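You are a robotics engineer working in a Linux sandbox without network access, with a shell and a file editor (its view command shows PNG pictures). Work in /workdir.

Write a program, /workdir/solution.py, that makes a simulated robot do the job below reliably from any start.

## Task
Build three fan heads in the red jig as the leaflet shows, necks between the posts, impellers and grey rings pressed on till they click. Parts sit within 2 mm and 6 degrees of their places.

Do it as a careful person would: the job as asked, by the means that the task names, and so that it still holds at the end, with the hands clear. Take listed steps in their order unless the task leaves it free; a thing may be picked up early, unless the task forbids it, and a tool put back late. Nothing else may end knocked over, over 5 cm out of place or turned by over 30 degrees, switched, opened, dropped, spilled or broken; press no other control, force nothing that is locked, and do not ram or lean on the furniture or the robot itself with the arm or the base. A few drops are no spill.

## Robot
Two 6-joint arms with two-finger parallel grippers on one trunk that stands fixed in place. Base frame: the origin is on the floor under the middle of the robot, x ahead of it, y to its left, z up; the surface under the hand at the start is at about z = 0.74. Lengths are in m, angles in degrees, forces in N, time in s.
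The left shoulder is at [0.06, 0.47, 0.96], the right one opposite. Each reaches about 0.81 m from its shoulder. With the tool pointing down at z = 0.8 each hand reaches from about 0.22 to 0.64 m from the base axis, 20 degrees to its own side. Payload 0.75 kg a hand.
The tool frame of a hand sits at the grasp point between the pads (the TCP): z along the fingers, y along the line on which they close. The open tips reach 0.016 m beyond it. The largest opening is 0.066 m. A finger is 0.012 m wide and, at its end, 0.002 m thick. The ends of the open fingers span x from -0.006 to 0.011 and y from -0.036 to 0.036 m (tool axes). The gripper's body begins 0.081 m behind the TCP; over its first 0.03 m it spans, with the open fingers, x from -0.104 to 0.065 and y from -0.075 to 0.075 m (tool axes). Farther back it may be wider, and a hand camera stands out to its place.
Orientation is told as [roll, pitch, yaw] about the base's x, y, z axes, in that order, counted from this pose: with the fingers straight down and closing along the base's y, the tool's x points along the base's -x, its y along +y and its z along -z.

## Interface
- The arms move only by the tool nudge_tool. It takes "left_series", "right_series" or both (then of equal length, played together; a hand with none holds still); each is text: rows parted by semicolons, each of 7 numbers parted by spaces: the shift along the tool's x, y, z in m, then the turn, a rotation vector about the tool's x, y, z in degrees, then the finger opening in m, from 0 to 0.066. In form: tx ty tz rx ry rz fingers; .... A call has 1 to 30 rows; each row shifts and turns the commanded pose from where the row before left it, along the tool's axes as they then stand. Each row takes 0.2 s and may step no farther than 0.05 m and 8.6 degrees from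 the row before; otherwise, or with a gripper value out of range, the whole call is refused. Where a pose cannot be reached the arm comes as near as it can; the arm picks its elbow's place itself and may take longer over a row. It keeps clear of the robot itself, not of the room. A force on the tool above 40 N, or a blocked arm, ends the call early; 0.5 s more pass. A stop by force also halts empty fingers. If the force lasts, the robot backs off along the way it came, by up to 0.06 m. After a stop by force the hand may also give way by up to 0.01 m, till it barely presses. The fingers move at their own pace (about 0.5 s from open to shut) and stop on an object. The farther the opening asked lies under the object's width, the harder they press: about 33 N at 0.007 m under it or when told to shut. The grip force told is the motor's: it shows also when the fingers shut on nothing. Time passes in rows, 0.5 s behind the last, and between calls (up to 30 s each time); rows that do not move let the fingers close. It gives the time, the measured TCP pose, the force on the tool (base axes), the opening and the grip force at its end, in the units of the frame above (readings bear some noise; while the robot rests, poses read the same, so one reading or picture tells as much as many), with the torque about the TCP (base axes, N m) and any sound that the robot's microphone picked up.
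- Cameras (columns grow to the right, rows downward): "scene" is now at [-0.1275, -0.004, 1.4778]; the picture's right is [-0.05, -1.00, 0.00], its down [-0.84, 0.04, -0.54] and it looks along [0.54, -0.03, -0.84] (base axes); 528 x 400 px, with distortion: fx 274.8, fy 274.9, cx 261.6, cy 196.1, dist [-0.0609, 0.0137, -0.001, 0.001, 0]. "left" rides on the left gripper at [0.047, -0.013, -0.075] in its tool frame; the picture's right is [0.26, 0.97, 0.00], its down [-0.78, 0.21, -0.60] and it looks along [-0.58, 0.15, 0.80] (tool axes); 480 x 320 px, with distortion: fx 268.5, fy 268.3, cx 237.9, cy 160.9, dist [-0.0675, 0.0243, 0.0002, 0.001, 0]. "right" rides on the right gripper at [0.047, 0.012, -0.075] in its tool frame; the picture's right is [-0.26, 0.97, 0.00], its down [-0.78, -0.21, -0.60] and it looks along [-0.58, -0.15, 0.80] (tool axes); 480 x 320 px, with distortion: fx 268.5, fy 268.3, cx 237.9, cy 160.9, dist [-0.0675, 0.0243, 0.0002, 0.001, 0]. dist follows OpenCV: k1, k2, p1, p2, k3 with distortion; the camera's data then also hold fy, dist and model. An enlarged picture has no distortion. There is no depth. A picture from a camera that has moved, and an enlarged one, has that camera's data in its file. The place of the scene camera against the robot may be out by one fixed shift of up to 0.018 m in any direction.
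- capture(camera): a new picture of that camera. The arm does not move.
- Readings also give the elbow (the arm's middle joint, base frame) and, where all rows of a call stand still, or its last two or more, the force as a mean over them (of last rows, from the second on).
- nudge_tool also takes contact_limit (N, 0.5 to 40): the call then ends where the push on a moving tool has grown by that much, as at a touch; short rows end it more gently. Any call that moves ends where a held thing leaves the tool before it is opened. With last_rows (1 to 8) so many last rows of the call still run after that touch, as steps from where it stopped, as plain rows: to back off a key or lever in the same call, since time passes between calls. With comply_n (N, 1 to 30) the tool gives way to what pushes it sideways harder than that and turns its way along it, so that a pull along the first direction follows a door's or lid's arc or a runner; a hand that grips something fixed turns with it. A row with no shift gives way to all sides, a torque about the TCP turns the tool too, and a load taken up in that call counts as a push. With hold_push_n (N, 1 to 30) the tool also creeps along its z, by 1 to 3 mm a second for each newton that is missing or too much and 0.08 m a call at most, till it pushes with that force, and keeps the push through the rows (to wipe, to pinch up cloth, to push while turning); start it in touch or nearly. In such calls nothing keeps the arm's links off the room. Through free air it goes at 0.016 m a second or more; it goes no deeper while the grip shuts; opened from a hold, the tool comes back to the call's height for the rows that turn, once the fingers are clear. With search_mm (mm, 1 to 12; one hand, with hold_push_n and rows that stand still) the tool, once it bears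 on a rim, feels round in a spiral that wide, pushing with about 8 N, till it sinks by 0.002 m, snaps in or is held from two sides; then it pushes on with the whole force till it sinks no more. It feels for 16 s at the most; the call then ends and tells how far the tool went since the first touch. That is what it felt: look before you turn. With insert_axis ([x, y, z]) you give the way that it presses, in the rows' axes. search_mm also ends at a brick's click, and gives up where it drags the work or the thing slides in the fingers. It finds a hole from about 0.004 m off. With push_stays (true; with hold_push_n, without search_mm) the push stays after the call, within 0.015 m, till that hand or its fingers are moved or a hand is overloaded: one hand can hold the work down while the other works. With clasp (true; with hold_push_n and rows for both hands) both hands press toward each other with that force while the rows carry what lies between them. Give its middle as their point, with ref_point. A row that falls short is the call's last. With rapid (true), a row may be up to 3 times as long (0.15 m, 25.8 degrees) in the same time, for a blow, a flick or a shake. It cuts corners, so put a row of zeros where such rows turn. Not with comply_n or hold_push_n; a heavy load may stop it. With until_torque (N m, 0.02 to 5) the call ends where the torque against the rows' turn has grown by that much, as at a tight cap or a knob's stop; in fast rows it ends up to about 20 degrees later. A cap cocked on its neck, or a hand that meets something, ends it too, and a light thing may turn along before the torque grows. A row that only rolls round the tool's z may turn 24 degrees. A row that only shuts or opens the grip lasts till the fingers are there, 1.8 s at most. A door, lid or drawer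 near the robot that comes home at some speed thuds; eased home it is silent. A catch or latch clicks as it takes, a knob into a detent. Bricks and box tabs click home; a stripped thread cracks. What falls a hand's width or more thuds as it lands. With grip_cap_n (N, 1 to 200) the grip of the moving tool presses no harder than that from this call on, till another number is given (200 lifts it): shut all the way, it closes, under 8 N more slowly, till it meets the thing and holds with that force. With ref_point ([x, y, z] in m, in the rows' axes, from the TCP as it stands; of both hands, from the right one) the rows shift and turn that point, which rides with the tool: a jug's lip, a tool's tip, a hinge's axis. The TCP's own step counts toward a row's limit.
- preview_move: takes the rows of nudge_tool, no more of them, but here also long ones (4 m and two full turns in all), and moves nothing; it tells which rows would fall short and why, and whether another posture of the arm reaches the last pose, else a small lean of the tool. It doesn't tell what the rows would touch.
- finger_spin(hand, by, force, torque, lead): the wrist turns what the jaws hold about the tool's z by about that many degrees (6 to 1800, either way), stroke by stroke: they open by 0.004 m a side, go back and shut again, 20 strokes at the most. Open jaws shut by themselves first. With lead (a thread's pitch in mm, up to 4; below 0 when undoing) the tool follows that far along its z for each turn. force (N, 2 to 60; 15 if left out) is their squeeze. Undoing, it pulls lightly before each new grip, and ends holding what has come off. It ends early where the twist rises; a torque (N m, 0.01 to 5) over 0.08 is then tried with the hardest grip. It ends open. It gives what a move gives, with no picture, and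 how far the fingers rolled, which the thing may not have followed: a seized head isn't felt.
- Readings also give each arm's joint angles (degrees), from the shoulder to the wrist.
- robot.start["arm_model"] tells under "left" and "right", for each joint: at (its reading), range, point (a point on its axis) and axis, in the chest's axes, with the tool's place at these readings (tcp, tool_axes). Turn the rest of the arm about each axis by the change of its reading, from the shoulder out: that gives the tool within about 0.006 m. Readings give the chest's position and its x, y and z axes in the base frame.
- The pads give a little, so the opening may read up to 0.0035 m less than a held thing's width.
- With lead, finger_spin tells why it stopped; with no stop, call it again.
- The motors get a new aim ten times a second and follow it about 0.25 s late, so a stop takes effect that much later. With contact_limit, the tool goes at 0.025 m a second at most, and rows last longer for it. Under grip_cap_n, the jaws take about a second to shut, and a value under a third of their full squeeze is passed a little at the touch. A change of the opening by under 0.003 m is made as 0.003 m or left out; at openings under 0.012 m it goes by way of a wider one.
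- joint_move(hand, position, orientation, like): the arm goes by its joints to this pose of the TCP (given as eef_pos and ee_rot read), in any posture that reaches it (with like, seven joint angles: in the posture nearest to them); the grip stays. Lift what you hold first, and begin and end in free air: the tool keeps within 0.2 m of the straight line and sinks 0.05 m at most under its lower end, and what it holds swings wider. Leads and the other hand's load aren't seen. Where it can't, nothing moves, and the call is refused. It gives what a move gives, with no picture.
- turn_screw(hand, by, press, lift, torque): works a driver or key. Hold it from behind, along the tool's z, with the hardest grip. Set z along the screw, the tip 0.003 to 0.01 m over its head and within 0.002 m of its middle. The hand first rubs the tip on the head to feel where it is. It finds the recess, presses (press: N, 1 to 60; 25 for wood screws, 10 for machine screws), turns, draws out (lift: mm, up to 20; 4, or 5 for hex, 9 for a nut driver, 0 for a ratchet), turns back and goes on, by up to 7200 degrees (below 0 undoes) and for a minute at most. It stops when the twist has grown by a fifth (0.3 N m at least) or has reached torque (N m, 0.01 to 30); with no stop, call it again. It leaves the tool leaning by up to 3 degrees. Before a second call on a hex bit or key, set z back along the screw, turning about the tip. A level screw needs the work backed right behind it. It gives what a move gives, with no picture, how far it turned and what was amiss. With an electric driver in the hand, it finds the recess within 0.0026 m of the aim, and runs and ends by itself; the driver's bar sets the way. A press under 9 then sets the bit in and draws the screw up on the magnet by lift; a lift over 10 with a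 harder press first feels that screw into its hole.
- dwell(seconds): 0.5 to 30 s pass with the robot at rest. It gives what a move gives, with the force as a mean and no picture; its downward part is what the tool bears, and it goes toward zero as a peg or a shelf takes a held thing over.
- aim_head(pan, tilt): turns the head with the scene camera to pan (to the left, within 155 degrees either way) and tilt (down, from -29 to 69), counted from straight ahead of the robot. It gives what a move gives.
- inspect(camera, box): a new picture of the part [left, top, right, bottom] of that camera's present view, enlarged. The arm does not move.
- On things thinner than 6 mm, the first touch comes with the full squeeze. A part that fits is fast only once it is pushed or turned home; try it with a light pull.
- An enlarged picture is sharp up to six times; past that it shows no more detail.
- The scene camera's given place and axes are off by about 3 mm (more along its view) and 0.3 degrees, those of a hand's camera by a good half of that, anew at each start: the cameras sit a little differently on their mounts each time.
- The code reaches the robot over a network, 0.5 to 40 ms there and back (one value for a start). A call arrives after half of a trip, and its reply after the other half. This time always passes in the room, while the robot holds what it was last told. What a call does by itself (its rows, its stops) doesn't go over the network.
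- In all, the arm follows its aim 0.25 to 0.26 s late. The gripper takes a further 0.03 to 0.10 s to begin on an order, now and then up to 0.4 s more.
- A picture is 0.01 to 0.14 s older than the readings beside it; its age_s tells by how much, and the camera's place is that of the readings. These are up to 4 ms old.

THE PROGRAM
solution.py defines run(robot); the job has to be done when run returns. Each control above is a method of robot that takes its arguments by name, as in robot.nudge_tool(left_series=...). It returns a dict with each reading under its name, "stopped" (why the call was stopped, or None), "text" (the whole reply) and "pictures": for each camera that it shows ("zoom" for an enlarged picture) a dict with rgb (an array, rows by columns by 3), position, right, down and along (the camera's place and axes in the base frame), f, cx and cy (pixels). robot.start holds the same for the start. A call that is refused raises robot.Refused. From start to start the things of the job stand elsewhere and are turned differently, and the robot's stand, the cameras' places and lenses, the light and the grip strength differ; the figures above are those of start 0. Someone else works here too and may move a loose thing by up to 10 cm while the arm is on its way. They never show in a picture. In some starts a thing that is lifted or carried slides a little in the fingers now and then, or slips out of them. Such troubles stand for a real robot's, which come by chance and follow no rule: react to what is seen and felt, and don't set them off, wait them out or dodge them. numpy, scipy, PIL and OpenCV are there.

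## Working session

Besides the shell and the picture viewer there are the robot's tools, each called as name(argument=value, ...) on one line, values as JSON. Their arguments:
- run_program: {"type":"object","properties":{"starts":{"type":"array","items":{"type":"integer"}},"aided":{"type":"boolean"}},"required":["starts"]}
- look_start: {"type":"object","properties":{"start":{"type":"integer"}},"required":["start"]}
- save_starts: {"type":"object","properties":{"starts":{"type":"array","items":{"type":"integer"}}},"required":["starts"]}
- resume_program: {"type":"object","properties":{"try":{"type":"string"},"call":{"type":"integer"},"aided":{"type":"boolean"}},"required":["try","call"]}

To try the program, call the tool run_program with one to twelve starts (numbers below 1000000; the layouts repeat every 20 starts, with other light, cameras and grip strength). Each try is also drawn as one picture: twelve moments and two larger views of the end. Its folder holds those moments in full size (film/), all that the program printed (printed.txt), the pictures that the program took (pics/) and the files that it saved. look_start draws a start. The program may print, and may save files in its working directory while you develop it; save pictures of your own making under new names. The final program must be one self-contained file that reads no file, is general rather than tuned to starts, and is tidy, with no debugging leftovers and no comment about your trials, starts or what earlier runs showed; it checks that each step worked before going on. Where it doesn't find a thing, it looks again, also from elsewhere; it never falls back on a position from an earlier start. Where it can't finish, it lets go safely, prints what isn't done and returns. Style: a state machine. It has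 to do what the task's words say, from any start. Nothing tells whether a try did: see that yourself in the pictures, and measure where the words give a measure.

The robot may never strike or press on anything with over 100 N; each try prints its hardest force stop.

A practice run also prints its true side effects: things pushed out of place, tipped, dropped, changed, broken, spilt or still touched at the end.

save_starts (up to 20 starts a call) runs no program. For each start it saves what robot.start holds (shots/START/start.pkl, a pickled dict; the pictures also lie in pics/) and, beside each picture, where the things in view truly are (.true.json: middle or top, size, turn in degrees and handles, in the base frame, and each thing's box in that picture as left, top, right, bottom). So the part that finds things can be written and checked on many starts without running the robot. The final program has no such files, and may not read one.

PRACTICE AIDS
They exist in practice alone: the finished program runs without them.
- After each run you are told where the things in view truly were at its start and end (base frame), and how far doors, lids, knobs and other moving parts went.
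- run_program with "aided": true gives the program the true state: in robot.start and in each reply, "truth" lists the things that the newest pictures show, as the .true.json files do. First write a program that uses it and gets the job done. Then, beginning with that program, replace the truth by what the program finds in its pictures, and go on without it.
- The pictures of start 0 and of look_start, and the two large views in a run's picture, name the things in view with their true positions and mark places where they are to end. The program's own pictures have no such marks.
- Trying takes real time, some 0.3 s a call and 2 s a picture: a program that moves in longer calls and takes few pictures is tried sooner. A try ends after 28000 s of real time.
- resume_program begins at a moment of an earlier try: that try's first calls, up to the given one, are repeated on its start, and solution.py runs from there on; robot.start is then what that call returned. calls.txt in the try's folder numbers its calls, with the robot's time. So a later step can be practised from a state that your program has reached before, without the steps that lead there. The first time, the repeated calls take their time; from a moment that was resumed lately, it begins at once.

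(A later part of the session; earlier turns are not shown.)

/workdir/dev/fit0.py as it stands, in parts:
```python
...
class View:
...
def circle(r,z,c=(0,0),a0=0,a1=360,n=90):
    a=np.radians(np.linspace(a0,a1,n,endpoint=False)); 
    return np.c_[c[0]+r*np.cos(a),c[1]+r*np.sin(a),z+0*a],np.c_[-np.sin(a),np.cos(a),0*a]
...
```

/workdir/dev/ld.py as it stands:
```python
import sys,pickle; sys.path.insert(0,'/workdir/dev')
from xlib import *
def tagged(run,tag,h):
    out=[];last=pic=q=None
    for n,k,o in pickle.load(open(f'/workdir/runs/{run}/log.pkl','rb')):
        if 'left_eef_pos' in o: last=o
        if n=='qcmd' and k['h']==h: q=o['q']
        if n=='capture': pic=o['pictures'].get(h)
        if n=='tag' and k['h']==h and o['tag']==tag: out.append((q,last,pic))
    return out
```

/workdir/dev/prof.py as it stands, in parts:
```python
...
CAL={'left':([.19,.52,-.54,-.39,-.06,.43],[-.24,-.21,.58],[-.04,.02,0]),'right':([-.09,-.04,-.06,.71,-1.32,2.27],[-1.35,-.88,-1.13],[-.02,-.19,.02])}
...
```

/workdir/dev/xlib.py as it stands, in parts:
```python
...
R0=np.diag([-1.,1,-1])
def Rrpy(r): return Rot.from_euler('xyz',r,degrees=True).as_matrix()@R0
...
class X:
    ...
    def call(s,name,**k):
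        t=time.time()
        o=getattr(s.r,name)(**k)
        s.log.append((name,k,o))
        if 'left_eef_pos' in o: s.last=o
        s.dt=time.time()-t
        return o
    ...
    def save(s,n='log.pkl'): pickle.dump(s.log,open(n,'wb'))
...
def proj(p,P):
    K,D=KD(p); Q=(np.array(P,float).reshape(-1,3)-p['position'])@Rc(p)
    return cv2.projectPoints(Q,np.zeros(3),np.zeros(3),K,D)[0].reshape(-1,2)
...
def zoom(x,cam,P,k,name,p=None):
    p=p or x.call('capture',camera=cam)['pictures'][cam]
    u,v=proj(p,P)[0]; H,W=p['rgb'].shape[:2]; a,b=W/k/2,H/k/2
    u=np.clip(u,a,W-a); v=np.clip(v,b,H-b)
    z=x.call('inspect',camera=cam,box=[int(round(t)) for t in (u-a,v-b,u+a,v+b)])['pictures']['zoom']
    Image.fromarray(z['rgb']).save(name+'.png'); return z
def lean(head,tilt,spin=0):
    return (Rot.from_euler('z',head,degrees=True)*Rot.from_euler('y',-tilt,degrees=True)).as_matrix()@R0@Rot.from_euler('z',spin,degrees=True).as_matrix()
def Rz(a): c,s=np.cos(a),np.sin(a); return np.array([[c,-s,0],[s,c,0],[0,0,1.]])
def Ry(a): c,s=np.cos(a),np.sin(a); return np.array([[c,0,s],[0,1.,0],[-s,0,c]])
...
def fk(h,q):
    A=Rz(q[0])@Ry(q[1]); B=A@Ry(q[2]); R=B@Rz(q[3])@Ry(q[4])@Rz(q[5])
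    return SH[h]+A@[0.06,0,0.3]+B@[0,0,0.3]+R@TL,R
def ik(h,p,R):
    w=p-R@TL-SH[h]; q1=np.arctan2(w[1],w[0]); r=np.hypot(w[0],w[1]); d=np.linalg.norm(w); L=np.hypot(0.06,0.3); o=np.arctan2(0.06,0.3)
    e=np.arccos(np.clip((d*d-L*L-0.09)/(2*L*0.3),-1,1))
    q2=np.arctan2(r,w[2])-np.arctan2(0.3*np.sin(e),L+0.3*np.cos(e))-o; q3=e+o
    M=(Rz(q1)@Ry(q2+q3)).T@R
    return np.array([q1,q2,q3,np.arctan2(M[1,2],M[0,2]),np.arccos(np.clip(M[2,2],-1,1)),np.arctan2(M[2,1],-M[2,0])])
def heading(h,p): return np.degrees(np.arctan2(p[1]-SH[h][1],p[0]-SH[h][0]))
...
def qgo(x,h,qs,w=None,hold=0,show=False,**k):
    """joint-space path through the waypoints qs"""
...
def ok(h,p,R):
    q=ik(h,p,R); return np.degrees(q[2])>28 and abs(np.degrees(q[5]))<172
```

View /workdir/start0/pics/000_scene.png

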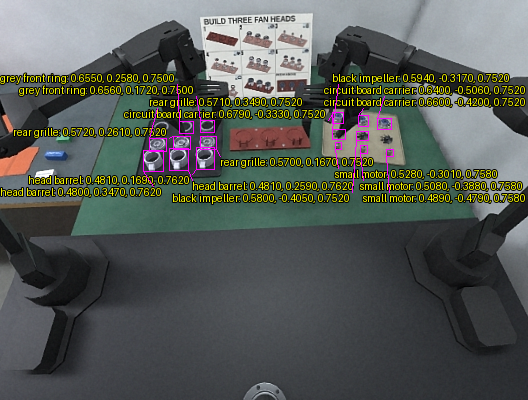

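```bash
cd /workdir; ls runs/005_start0 runs/005_start0/pics runs/003_start0 runs/004_start0 runs/002_start0 | head -120; cat dev/e3.py; cat dev/mont.py
```

```text
runs/002_start0:
calls.txt
film
film.png
jig.png
leaf.png
leaf1.png
leaf2.png
leaf3.png
leaf4.png
pics
printed.txt
solution.py
trayl.png
trayr.png

runs/003_start0:
calls.txt
film
film.png
log.pkl
pics
printed.txt
solution.py

runs/004_start0:
calls.txt
film
film.png
g0.png
g1.png
g2.png
g3.png
g4.png
g5.png
g6.png
g7.png
g8.png
h0.png
h1.png
h2.png
h3.png
h4.png
h5.png
log.pkl
pics
printed.txt
solution.py

runs/005_start0:
barrel_a.png
barrel_b.png
calls.txt
carr_a.png
carr_b.png
film
film.png
grille_a.png
grille_b.png
imp_a.png
imp_b.png
jig_a.png
jig_b.png
log.pkl
motor_a.png
motor_b.png
pics
printed.txt
ring_a.png
ring_b.png
scene.png
sj.png
sj0.png
sj1.png
sj2.png
sl.png
solution.py
sr.png

runs/005_start0/pics:
000_left.json
000_left.png
000_right.json
000_right.png
000_scene.json
000_scene.png
006_left.json
006_left.png
007_zoom.json
007_zoom.png
012_left.json
012_left.png
013_zoom.json
013_zoom.png
019_left.json
019_left.png
020_zoom.json
020_zoom.png
027_right.json
027_right.png
028_zoom.json
028_zoom.png
034_right.json
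034_right.png
035_zoom.json
035_zoom.png
041_right.json
041_right.png
042_zoom.json
042_zoom.png
048_right.json
048_right.png
049_zoom.json
049_zoom.png
053_scene.json
053_scene.png
054_zoom.json
054_zoom.png
055_zoom.json
055_zoom.png
def run(robot):
    x=X(robot)
    x.call('aim_head',pan=0,tilt=45)
    T=[t for t in robot.start['truth']]
    def look(h,name,P,k,tilt=0,dz=0.06):
        P=np.array(P)
        R=lean(heading(h,P),tilt,0)
        x.go(h,P+[0,0,0.12]-0.02*R[:,2],R)
        x.go(h,P+[0,0,dz]+0.03*R[:,0],R); x.go(h,x.cmd[h][0],n=2)
        p=snap(x,h,name+'_a'); zoom(x,h,P,k,name+'_b',p)
        x.go(h,P+[0,0,0.12]-0.02*R[:,2],R)
    look('left','barrel',[0.481,0.259,0.762],2,dz=0.07)
    look('left','grille',[0.572,0.261,0.752],2.5)
    look('left','ring',[0.655,0.258,0.75],2.5,tilt=15)
    x.go('left',[0.35,0.40,1.0],[0,0,0])
    look('right','motor',[0.508,-0.388,0.758],4,dz=0.05)
    look('right','imp',[0.58,-0.405,0.752],3)
    look('right','carr',[0.66,-0.42,0.752],2.5,tilt=10)
    look('right','jig',[0.59,-0.15,0.76],2,tilt=15,dz=0.08)
    x.go('right',[0.35,-0.40,1.0],[0,0,0])
    p=snap(x,'scene','scene')
    for i,y in enumerate((0.0,-0.07,-0.14)): zoom(x,'scene',[0.6,y,0.75],7,f'sj{i}',p)
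    zoom(x,'scene',[0.6,-0.07,0.75],5,f'sj',p)
    zoom(x,'scene',[0.57,0.26,0.75],5,f'sl',p)
    zoom(x,'scene',[0.57,-0.4,0.75],5,f'sr',p)
    x.save()
import sys
from PIL import Image, ImageDraw
def mont(files,cols,out='/tmp/a.png',scale=1.0):
    ims=[Image.open(f).convert('RGB') for f in files]
    w=int(max(m.width for m in ims)*scale);h=int(max(m.height for m in ims)*scale)
    W=Image.new('RGB',(w*cols,h*((len(ims)+cols-1)//cols)))
    for i,m in enumerate(ims):
        m=m.resize((int(m.width*scale),int(m.height*scale)),Image.LANCZOS); ImageDraw.Draw(m).text((3,3),files[i].split('/')[-1],fill=(255,255,0))
        W.paste(m,((i%cols)*w,(i//cols)*h))
    W.save(out)
if __name__=='__main__':
    mont(sys.argv[4:],int(sys.argv[2]),sys.argv[1],float(sys.argv[3]))
```

```bash
cd /workdir/runs/005_start0; python3 ../../dev/mont.py /tmp/a.png 3 1 barrel_b.png grille_b.png ring_b.png motor_b.png imp_b.png carr_b.png; cd ../002_start0;  python3 ../../dev/mont.py /tmp/b.png 2 1 leaf1.png leaf2.png leaf3.png leaf4.png; python3 -c "
from PIL import Image
print(Image.open('/tmp/a.png').size,Image.open('/tmp/b.png').size)"
```

```text
(1440, 640) (1056, 798)
```

View /tmp/a.png

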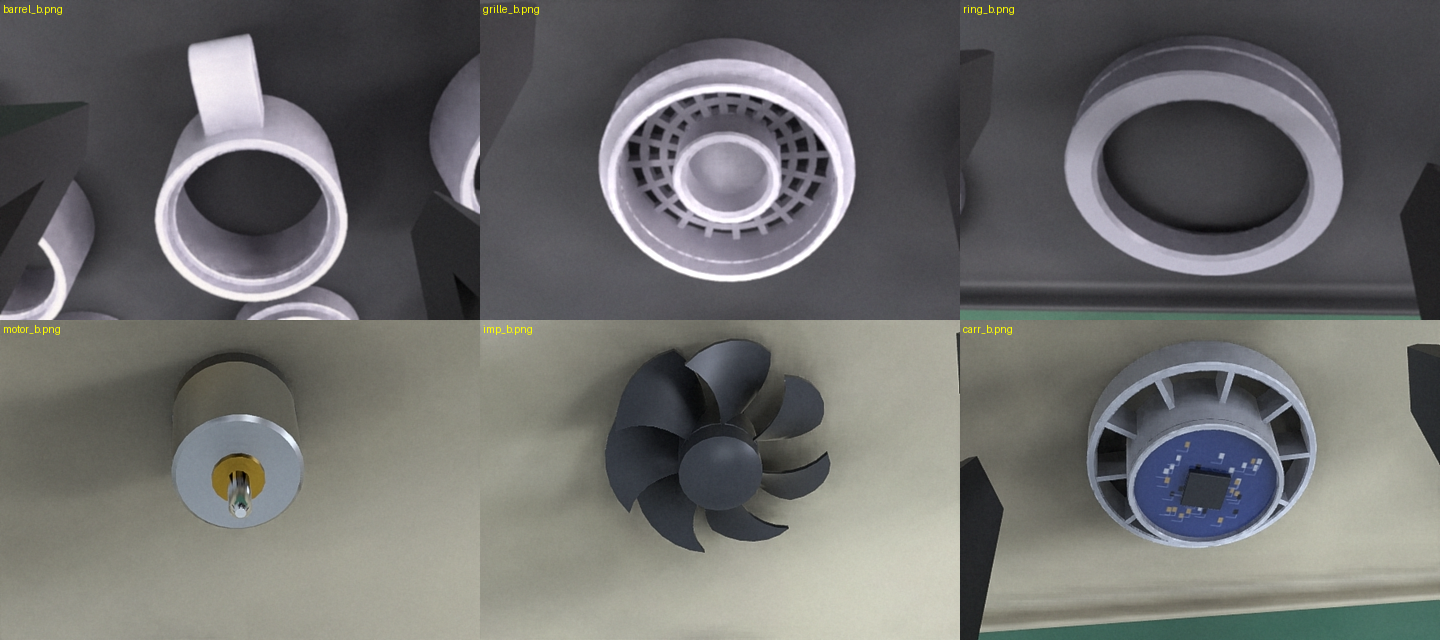

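View /tmp/b.png

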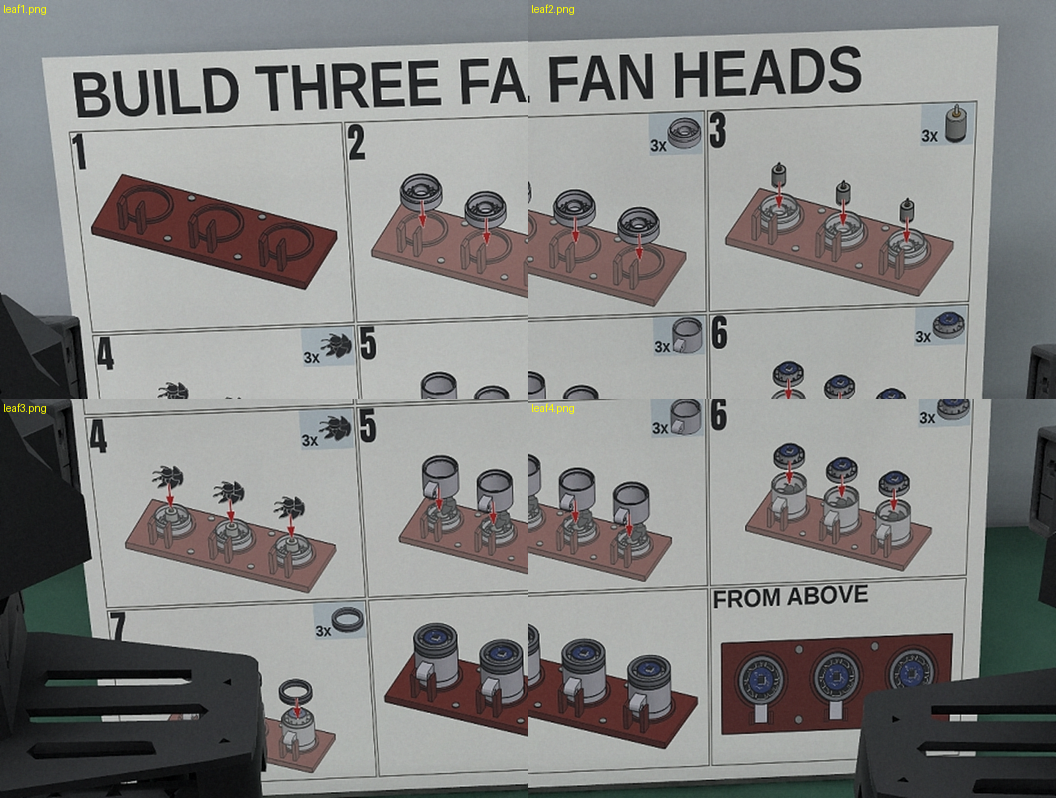

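```bash
cd /workdir; cat dev/e5.py dev/e6.py dev/an6.py; cat dev/err2.py; python3 - <<'E'
import pickle
L=pickle.load(open('runs/008_start0/log.pkl','rb'))
for n,k,o in L[5:8]:
    if 'text' in o: print(n,k,o['text'])
print(L[0][2]['arm_model']['left'])
E
```

```text
def run(robot):
    x=X(robot); J=np.array([0.597,-0.060,0.75]); h='left'
    def tag(t): x.log.append(('tag',{'h':h},{'tag':t,'cmd':x.cmd[h]}))
    qgo(x,'right',ik('right',np.array([0.3,-0.47,1.0]),R0))
    P=J+[-0.02,0.095,0.08]; R=lean(heading(h,P)+25,33,180); q0=ik(h,P,R)
    qgo(x,h,[ik(h,P+[-0.1,0,0.1],R),ik(h,P+[0,0,0.03],R)],show=True)
    o=x.call('joint_move',hand=h,position=list(P),orientation=list(rpy(R))); x.cmd[h]=(P,R); x.q[h]=q0; x.show(h,o); print(o['text'][-500:])
    for i in range(8): x.go(h,P); tag('rest')
    for i in range(3): x.call('dwell',seconds=3); tag('rest')
    for k in range(3):
        for sg in (-1,1):
            for i in range(16): x.go(h,x.cmd[h][0]+sg*0.0005*np.eye(3)[k]); tag(f'ax{k}')
    for i in range(12):
        d=np.array([0.0004*(i//2),0,0])
        qgo(x,h,[ik(h,P+[0,0,0.03],R),ik(h,P+d+[0,0,0.01],R),ik(h,P+d,R)]); tag('reapp')
    for i in range(12):
        d=np.array([0.0004*(i//2),0,0]); q=ik(h,P+d,R); a=np.radians([0.5,1.5,1.5,0,0,1])
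        qgo(x,h,[q+a*f for f in (1,1,-.8,-.8,.65,.65,-.5,-.5,.4,.4,-.3,-.3,.2,.2,-.1,0)]); tag('dither')
    x.save()
def run(robot):
    x=X(robot); J=np.array([0.597,-0.060,0.75]); h='left'
    def tag(t): x.log.append(('tag',{'h':h},{'tag':t,'cmd':x.cmd[h]}))
    qgo(x,'right',ik('right',np.array([0.3,-0.47,1.0]),R0))
    P=J+[-0.02,0.095,0.12]; R=lean(heading(h,P)+25,35,180); q0=ik(h,P,R)
    qgo(x,h,[ik(h,P+[-0.1,0,0.1],R),ik(h,P+[0,0,0.03],R)])
    o=x.call('joint_move',hand=h,position=list(P),orientation=list(rpy(R))); x.cmd[h]=(P,R); x.q[h]=q0
    e=np.eye(6)
    for i in range(16): qgo(x,h,q0+np.radians(0.003*(-1)**i)*e[4]); tag('tiny')
    for i in range(30): qgo(x,h,q0+np.radians(-0.04*min(i,30-i))*e[4]); tag('q5')
    for i in range(30): qgo(x,h,q0+np.radians(0.06*min(i,30-i))*e[3]); tag('q4')
    for i in range(24): qgo(x,h,q0+np.radians(0.06*i)*(e[1]-e[4])); tag('q2')
    for i in range(24): x.go(h,x.cmd[h][0]+[0.0001,0,0]); tag('x')
    x.save()
from ld import *
np.set_printoptions(linewidth=200,suppress=True,precision=2)
run='008_start0'; h='left'; S={}
for n,k,o in pickle.load(open(f'/workdir/runs/{run}/log.pkl','rb')):
    if 'left_eef_pos' in o: last=o
    if n=='tag': S.setdefault(o['tag'],[]).append((o['cmd'],last))
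for t in ('q4','x'):
  for c,o in S[t][:22]: print(t,c[0]*1000,rpy(c[1]),Rot.from_matrix(c[1]).as_quat()*1000,'|',1000*np.array(o[h+'_eef_pos']),o[h+'_ee_rot'],o[h+'_wrist_force'][0])
from err1 import *
def jac(h,q):
    p,R=fk(h,q); return np.array([np.r_[(fk(h,q+1e-6*e)[0]-p),Rot.from_matrix(fk(h,q+1e-6*e)[1]@R.T).as_rotvec()]/1e-6 for e in np.eye(6)]).T
def grav(h,q):
    def U(q):
        A=Rz(q[0])@Ry(q[1]); B=A@Ry(q[2]); p,R=fk(h,q); e=A@[0.06,0,0.3]; w=e+B@[0,0,0.3]
        return 0.9*e[2]*0.7+0.9*(e+B@[0,0,0.15])[2]+0.9*(w+R@[-0.01,0,0.08])[2]
    return np.array([(U(q+1e-6*e)-U(q))/1e-6 for e in np.eye(6)])*-9.81
if __name__=='__main__':
  pan=[]
  for h in ('left','right'):
    D=data(h,['calib','fric']); G=[grav(h,d['qi']) for d in D]; W=np.array([1 if i<30 else 0.3 for i in range(len(D))])
    for name,use in (('offsets',0),('+flex',1),('+tau',2)):
        def res(x):
            r=[]
            for d,g in zip(D,G):
                tau=jac(h,d['qi']).T@np.r_[d['F'],d['M']] if 'tau' not in d else d['tau']; d['tau']=tau
                p,R=fk(h,d['qi']+x[:6]+(use>0)*g*x[16:22]+(use>1)*tau*x[22:28]); p=p+R@x[6:9]; R=R@Rot.from_rotvec(x[9:12]).as_matrix()
                Z=Rz(x[15]); r.append(np.r_[1000*(p-(Z@(d['pt']-J)+J+x[12:15])),2*Rot.from_matrix(R@(Z@d['Rt']).T).as_rotvec(degrees=True)])
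            return np.array(r)
        sig=np.r_[[0.03]*6,[0.002]*3,[0.003]*3,0.01,0.01,0.0003,0.001,[0.01]*12]
        x=least_squares(lambda x:np.r_[(res(x)*W[:,None]).ravel()/0.25,x/sig],np.zeros(28),x_scale=1e-3).x
        r=res(x); print(h,name,'rms calib',r[:30].std(0),'fric',r[30:].std(0)); print('   dq',np.degrees(x[:6]),'cam',1000*x[6:9],np.degrees(x[9:12]),'jig',1000*x[12:15],np.degrees(x[15]).round(2),'\n   flex',np.degrees(x[16:22]),np.degrees(x[22:]))
    for j in range(6): pan.append((f'{h} tau{j+1} vs cmd-read',[(np.degrees([d['qc'][j]-d['qi'][j] for d in S]),np.array([d['tau'][j] for d in S]),0) for S in (D[:30],D[30:])]))
  plot(pan,h=220)
joint_move {'hand': 'left', 'position': [np.float64(0.577), np.float64(0.035), np.float64(0.87)], 'orientation': [np.float64(1.2722218725854067e-14), np.float64(35.000000000000014), np.float64(164.92298987578232)]} t: 9.3
left_eef_pos: [0.5751, 0.037, 0.8614]
left_ee_rot: [-0.4, 34.1, 164.5]
left_wrist_force: [1.3, -1.6, 2.9]
left_torque: [0.09, 0.1, -0.04]
left_width: 0.066
left_gripper_force: 0.0
left_joint angles: [44.8, 54.7, 0.0, 46.5, -21.3, 50.4, -141.2]
left_elbow: [0.2581, 0.2729, 1.0851]
right_eef_pos: [0.3004, -0.469, 0.9993]
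right_ee_rot: [0.8, 0.2, 0.0]
right_wrist_force: [5.4, 1.0, 2.1]
right_torque: [-0.07, 0.08, -0.08]
right_width: 0.066
right_gripper_force: 0.0
right_joint angles: [-0.4, -21.1, 0.0, 123.0, 0.8, 78.3, -0.6]
right_elbow: [0.0078, -0.4699, 1.2608]
chest position: [0.0, 0.0001, 0.96]
chest axes: [[1.0, 0.0, 0.0], [0.0, 1.0, 0.0], [0.0, 0.0, 1.0]]
head pan, tilt: [-2.9, 57.1]
nudge_tool {'left_series': '-0.000008 -0.000007 -0.000000 0.001900 -0.002321 -0.000000 0.066000'} t: 10.1
left_eef_pos: [0.5751, 0.037, 0.861]
left_ee_rot: [-0.4, 34.1, 164.4]
left_wrist_force: [1.2, -1.1, 3.1]
left_mean force: [2.21, -1.84, 3.48]
left_torque: [0.14, 0.13, -0.02]
left_width: 0.066
left_gripper_force: 0.1
left_joint angles: [44.8, 54.7, 0.0, 46.5, -21.4, 50.3, -141.1]
left_elbow: [0.2581, 0.2729, 1.0851]
right_eef_pos: [0.3003, -0.469, 0.9993]
right_ee_rot: [0.8, 0.2, 0.0]
right_wrist_force: [5.6, 0.1, 0.0]
right_mean force: [5.11, 1.31, 1.06]
right_torque: [-0.08, 0.09, -0.07]
right_width: 0.066
right_gripper_force: 0.0
right_joint angles: [-0.4, -21.1, 0.0, 123.1, 0.8, 78.3, -0.6]
right_elbow: [0.0078, -0.4699, 1.2608]
left joints allow a turn about the tool's z of: [30.0, -310.0]
chest position: [0.0, 0.0001, 0.96]
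chest axes: [[1.0, 0.0, 0.0], [0.0, 1.0, 0.0], [0.0, 0.0, 1.0]]
head pan, tilt: [-2.9, 57.1]
{'at': [51.94, 17.07, 0.0, 69.36, 0.08, 94.89, 51.63], 'range': [[-175.0, 175.0], [-104.0, 70.0], [0.0, 0.0], [2.0, 178.0], [-175.0, 175.0], [-105.0, 126.0], [-175.0, 175.0]], 'point': [[0.06, 0.47, -0.048], [0.06, 0.47, 0.0], [0.06, 0.47, 0.0], [0.1494, 0.3558, 0.2693], [0.2725, 0.1987, 0.2818], [0.334, 0.1201, 0.288], [0.3324, 0.1219, 0.1833]], 'axis': [[0.0, 0.0, -1.0], [0.7873, 0.6165, 0.0], [0.0, 0.0, 0.0], [0.7873, 0.6165, 0.0], [-0.6153, 0.7858, -0.0623], [0.7874, 0.6165, -0.0014], [0.0153, -0.0173, 0.9997]], 'slides': [False, False, False, False, False, False, False], 'tcp': [0.331, 0.1236, 0.0883], 'tool_axes': [[-0.9999, 0.0045, 0.0146], [0.0048, 0.9998, 0.0172], [-0.0145, 0.0173, -0.9997]]}
```

```bash
cd /workdir/runs/004_start0; python3 ../../dev/mont.py /tmp/a.png 3 0.9 g0.png g1.png g2.png g3.png g4.png g5.png g6.png g7.png g8.png; cat ../../dev/e2.py
```

```text
def run(robot):
    x=X(robot)
    x.call('aim_head',pan=0,tilt=50)
    x.go('right',[0.35,-0.40,1.0],[0,0,0])
    # tool seen from several sides
    P=np.array([0.36,0.10,0.95])
    for i,(r,w) in enumerate([([0,0,0],0.066),([0,0,-90],0.066),([0,0,-180],0.066),([0,0,-180],0.0),([0,0,-90],0.0),([0,0,0],0.0)]):
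        x.go('left',P,r,w=w); x.go('left',P,n=3)
        zoom(x,'scene',P+[0,0,0.08],3,f'g{i}')
        snap(x,'left',f'h{i}')
    # tool seen along its axes
    for i,(r,w) in enumerate([(lean(0,-48,0),0.066),(lean(0,-48,90),0.066),(lean(0,-48,90),0.02)]):
        x.go('left',P,r,w=w); x.go('left',P,n=3)
        zoom(x,'scene',P+[0.05,0,0.06],3,f'g{i+6}')
    x.save()
```

View /tmp/a.png

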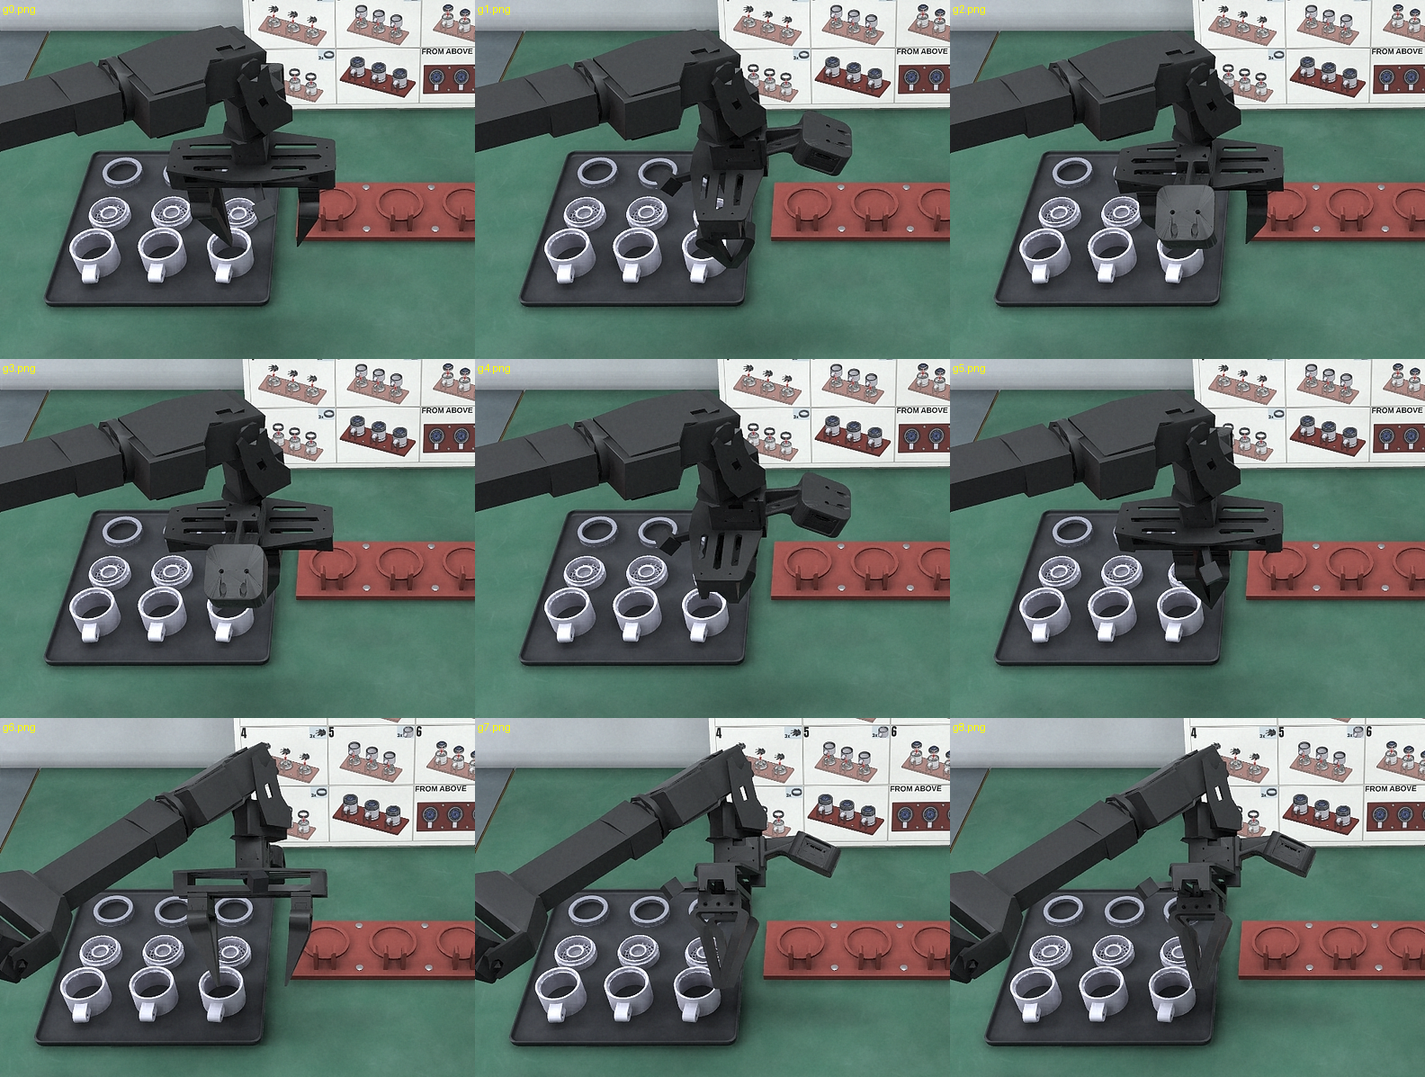

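```bash
cd /workdir; cat > dev/e7.py <<'E'
def run(robot):
    x=X(robot); x.call('aim_head',pan=0,tilt=50)
    qgo(x,'right',ik('right',np.array([0.3,-0.47,1.0]),R0))
    def tag(h,t,z): x.log.append(('shot',{'h':h},{'tag':t,'o':x.last,'p':z}))
    P=np.array([0.28,-0.05,0.88]); d=P+[0,0.05,0]-np.array([-0.1275,-0.004,1.478]); d[1]=0; d/=np.linalg.norm(d)
    zt=np.array([0,-1.,0]); base=np.c_[d,np.cross(zt,d),zt]
    qgo(x,'left',ik('left',P+[0,0.05,0.1],lean(-70,45,0)))
    for i,a in enumerate((0,90,180,270)):
        R=base@Rz(np.radians(a)); q=ik('left',P,R); print(np.degrees(q).round())
        if abs(q[5])>3.03: continue
        qgo(x,'left',q,hold=2)
        p=x.call('capture',camera='scene')['pictures']['scene']
        tag('left',f'g{i}',zoom(x,'scene',P+[0,0.07,0],4,f'g{i}',p)); tag('left',f'f{i}',zoom(x,'scene',P+[0,0.03,0],7,f'f{i}',p))
    qgo(x,'left',ik('left',np.array([0.35,0.25,1.0]),R0))
    mount={}
    for h in('left','right'):
        p=robot.start['pictures'][h]; R=Rrpy(robot.start[h+'_ee_rot']); mount[h]=R.T@(np.array(p['position'])-robot.start[h+'_eef_pos'])
    def look(h,name,P,k,views):
        P=np.array(P)
        for i,(dh,tilt,spin,dist,off) in enumerate(views):
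            R=lean(heading(h,P)+dh,tilt,spin); ax=R@Ry(np.radians(off))@(-mount[h]/np.linalg.norm(mount[h]))
            p=P-dist*ax-R@mount[h]
            if not ok(h,p,R) or p[2]<0.80: print('skip',name,i,p.round(3)); continue
            up=p+[0,0,0.05]
            if not ok(h,up,R): up=p
            qgo(x,h,[ik(h,up,R),ik(h,p,R)],hold=2)
            tag(h,name,zoom(x,h,P,k*dist/0.15,f'{name}{i}'))
            qgo(x,h,ik(h,up,R))
    for h,parts in(('left',[('barrel',[0.488,0.169,0.762],2.3),('grille',[0.570,0.167,0.752],3.2),('ring',[0.656,0.172,0.75],3.2),('post',[0.555,0.035,0.762],3.2)]),
                   ('right',[('motor',[0.489,-0.479,0.758],5.5),('imp',[0.594,-0.317,0.752],4),('carr',[0.64,-0.506,0.752],3.5),('post',[0.555,-0.155,0.762],3.2)])):
        s=1 if h=='left' else -1
        for n,P,k in parts: look(h,n+h[0],P,k,[(0,5,0,0.15,0),(s*40,20,0,0.17,0),(-s*40,20,0,0.17,0),(0,32,0,0.24,-5),(s*30,40,0,0.28,-10)])
        qgo(x,h,ik(h,np.array([0.4,s*0.3,0.95]),lean(0,0,0)))
        qgo(x,h,ik(h,np.array([0.4,s*0.3,0.95]),lean(0,30,180)))
        for n,P,k in parts: look(h,n+h[0]+'T',P,k,[(s*25,32,180,0.16,0),(s*25,50,180,0.17,0)])
        qgo(x,h,ik(h,np.array([0.3,s*0.47,1.0]),lean(s*30,10,180)))
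    x.save()
E
cat dev/xlib.py dev/e7.py > solution.py
```

```text
(no output)
```

run_program(starts=[0], aided=true)

```text
start 0: the program ran to its end; ended at 212 s after 191 calls; force stops 0; side effects: none; picture: runs/009_start0/film.png
truly, at the start (base frame, m): rear grille middle [0.57, 0.167, 0.752], turned -80.0 degrees; small motor middle [0.528, -0.301, 0.758], turned 22.0 degrees; head barrel middle [0.481, 0.169, 0.762], turned -97.0 degrees; circuit board carrier middle [0.679, -0.333, 0.752], turned 156.0 degrees; rear grille middle [0.572, 0.261, 0.752], turned -57.0 degrees; small motor middle [0.508, -0.388, 0.758], turned 31.0 degrees; head barrel middle [0.481, 0.259, 0.762], turned -91.0 degrees; circuit board carrier middle [0.66, -0.42, 0.752], turned -26.0 degrees; rear grille middle [0.571, 0.349, 0.752], turned 111.0 degrees; small motor middle [0.489, -0.479, 0.758], turned -77.0 degrees; head barrel middle [0.48, 0.347, 0.762], turned -85.0 degrees; circuit board carrier middle [0.64, -0.506, 0.752], turned -79.0 degrees; black impeller middle [0.594, -0.317, 0.752], turned 83.0 degrees; grey front ring middle [0.656, 0.172, 0.75], turned -120.0 degrees; black impeller middle [0.58, -0.405, 0.752], turned 151.0 degrees; grey front ring middle [0.655, 0.258, 0.75], turned -95.0 degrees
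truly, at the end (base frame, m): rear grille middle [0.57, 0.167, 0.752], turned -80.0 degrees; small motor middle [0.528, -0.301, 0.758], turned 22.0 degrees; head barrel middle [0.481, 0.169, 0.762], turned -97.0 degrees; circuit board carrier middle [0.679, -0.333, 0.752], turned 156.0 degrees; rear grille middle [0.572, 0.261, 0.752], turned -57.0 degrees; small motor middle [0.508, -0.388, 0.758], turned 31.0 degrees; head barrel middle [0.494, 0.231, 0.762], turned -92.0 degrees; circuit board carrier middle [0.66, -0.42, 0.752], turned -26.0 degrees; rear grille middle [0.571, 0.349, 0.752], turned 111.0 degrees; small motor middle [0.489, -0.479, 0.758], turned -77.0 degrees; head barrel middle [0.48, 0.347, 0.762], turned -85.0 degrees; circuit board carrier middle [0.64, -0.506, 0.752], turned -79.0 degrees; black impeller middle [0.594, -0.317, 0.752], turned 83.0 degrees; grey front ring middle [0.656, 0.172, 0.75], turned -120.0 degrees; black impeller middle [0.58, -0.405, 0.752], turned 151.0 degrees; grey front ring middle [0.655, 0.258, 0.75], turned -95.0 degrees
[ -56.   42.  110. -142.   67. -163.]
[ -56.   42.  110. -142.   67.  -73.]
[ -56.   42.  110. -142.   67.   17.]
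[ -56.   42.  110. -142.   67.  107.]
skip barrell 4 [0.296 0.159 0.776]
skip grillel 4 [0.379 0.142 0.766]
skip ringl 0 [0.62  0.18  0.799]
skip ringl 3 [0.52  0.216 0.799]
skip ringl 4 [0.468 0.134 0.764]
skip postl 0 [0.523 0.052 0.811]
skip postl 4 [0.363 0.046 0.776]
skip motorr 4 [ 0.339 -0.358  0.768]
skip impr 0 [ 0.557 -0.319  0.8  ]
skip impr 3 [ 0.451 -0.337  0.797]
skip impr 4 [ 0.415 -0.246  0.762]
skip carrr 0 [ 0.604 -0.495  0.8  ]
skip carrr 3 [ 0.499 -0.477  0.797]
skip carrr 4 [ 0.496 -0.379  0.762]
skip postr 4 [ 0.363 -0.137  0.772]
```

```bash
cd /workdir/runs/009_start0; ls; python3 ../../dev/mont.py /tmp/a.png 3 1 f0.png f1.png f2.png g0.png g1.png g3.png
```

```text
barrell0.png
barrell1.png
barrell2.png
barrell3.png
barrellT0.png
barrellT1.png
calls.txt
carrr1.png
carrr2.png
carrrT0.png
carrrT1.png
f0.png
f1.png
f2.png
f3.png
film
film.png
g0.png
g1.png
g2.png
g3.png
grillel0.png
grillel1.png
grillel2.png
grillel3.png
grillelT0.png
grillelT1.png
impr1.png
impr2.png
imprT0.png
imprT1.png
log.pkl
motorr0.png
motorr1.png
motorr2.png
motorr3.png
motorrT0.png
motorrT1.png
pics
postl1.png
postl2.png
postl3.png
postlT0.png
postlT1.png
postr0.png
postr1.png
postr2.png
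postr3.png
postrT0.png
postrT1.png
printed.txt
ringl1.png
ringl2.png
ringlT0.png
ringlT1.png
solution.py
```

View /tmp/a.png

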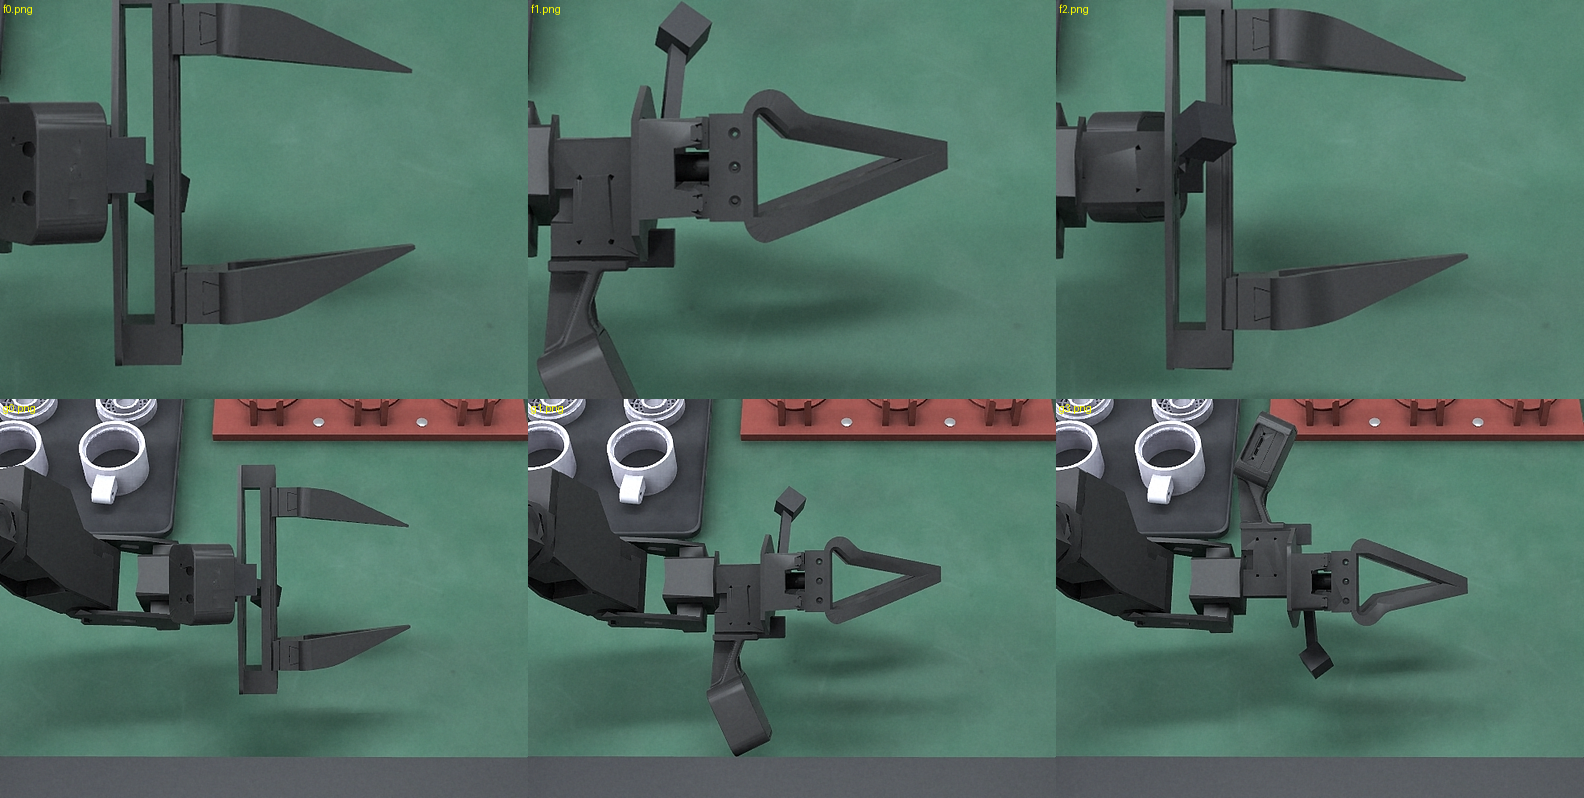

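```bash
cd /workdir/dev; cat > grip.py <<'E'
from prof import *
L=pickle.load(open('/workdir/runs/009_start0/log.pkl','rb')); S={o['tag']:o for n,k,o in L if n=='shot'}
def rect(tag,ax,lev,zr,ar,k):
    o=S[tag]['o']; v=View(S[tag]['p']); h='left'
    q=ik(h,np.array(o[h+'_eef_pos']),Rrpy(o[h+'_ee_rot'])); p,R=fk(h,q+np.radians(CAL[h][0]))
    Z,A=np.meshgrid(np.arange(*zr,1/k),np.arange(*ar,1/k)); P=np.zeros(Z.shape+(3,)); P[...,2]=Z; P[...,ax]=A; P[...,1-ax]=lev
    u=v.proj(P@R.T/1000+p).astype(np.float32); im=cv2.remap(S[tag]['p']['rgb'],u[...,0],u[...,1],cv2.INTER_CUBIC)[...,::-1].copy()
    im=cv2.convertScaleAbs(im,alpha=1.6)
    st=10 if k>3 else 20
    for z in range(zr[0],zr[1],st):
        cv2.putText(im,str(z),(int((z-zr[0])*k),12),0,0.4,(0,255,255))
        for a in range(ar[0],ar[1],st): cv2.circle(im,(int((z-zr[0])*k),int((a-ar[0])*k)),1,(0,0,255),-1)
    for a in range(ar[0],ar[1],st): cv2.putText(im,str(a),(0,int((a-ar[0])*k)+4),0,0.4,(0,255,255))
    print(tag,R.T@(v.o-p))
    return im
a=np.hstack([rect('f2',1,0,(-100,40),(-80,80),5),rect('f1',0,-35,(-100,40),(-80,80),5)])
b=np.hstack([rect('g0',1,-30,(-240,40),(-80,80),2.5),rect('g1',0,0,(-240,40),(-120,80),2.5)[:400]])
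b=np.hstack([rect('g0',1,-30,(-240,40),(-120,80),2.5),rect('g1',0,0,(-240,40),(-120,80),2.5)])
cv2.imwrite('/tmp/a.png',np.vstack([a,b]))
E
python3 grip.py
```

```text
f2 [ 0.72899181 -0.00926792 -0.05435436]
f1 [ 0.01205368  0.72882552 -0.05527677]
g0 [-0.72666152  0.0268801  -0.05288025]
g1 [ 0.01205368  0.72882552 -0.05527677]
g0 [-0.72666152  0.0268801  -0.05288025]
g1 [ 0.01205368  0.72882552 -0.05527677]
```

View /tmp/a.png

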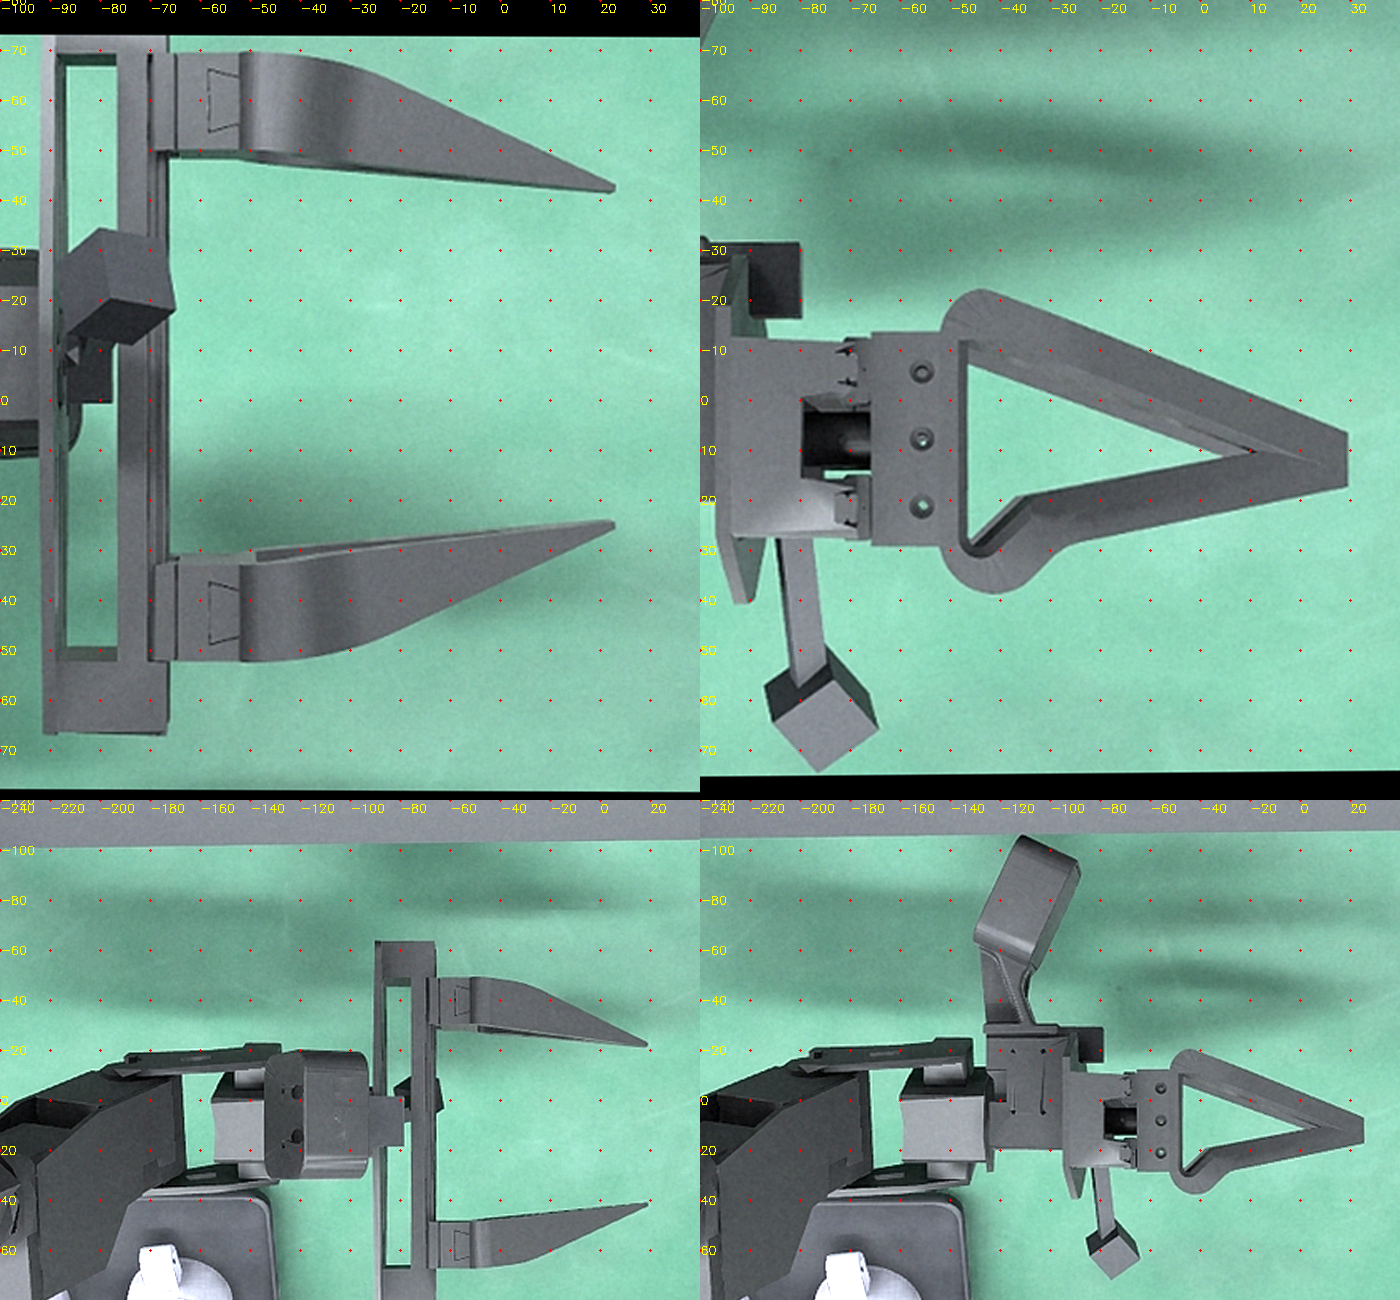

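```bash
cd /workdir/runs/009_start0; python3 ../../dev/mont.py /tmp/a.png 3 1 barrell1.png barrell3.png barrellT0.png grillel1.png grillel3.png grillelT0.png ringl1.png ringlT0.png ringlT1.png;  python3 ../../dev/mont.py /tmp/b.png 3 1 motorr3.png motorrT0.png impr1.png imprT0.png carrr1.png carrrT0.png postr1.png postr3.png postrT1.png
```

```text
(no output)
```

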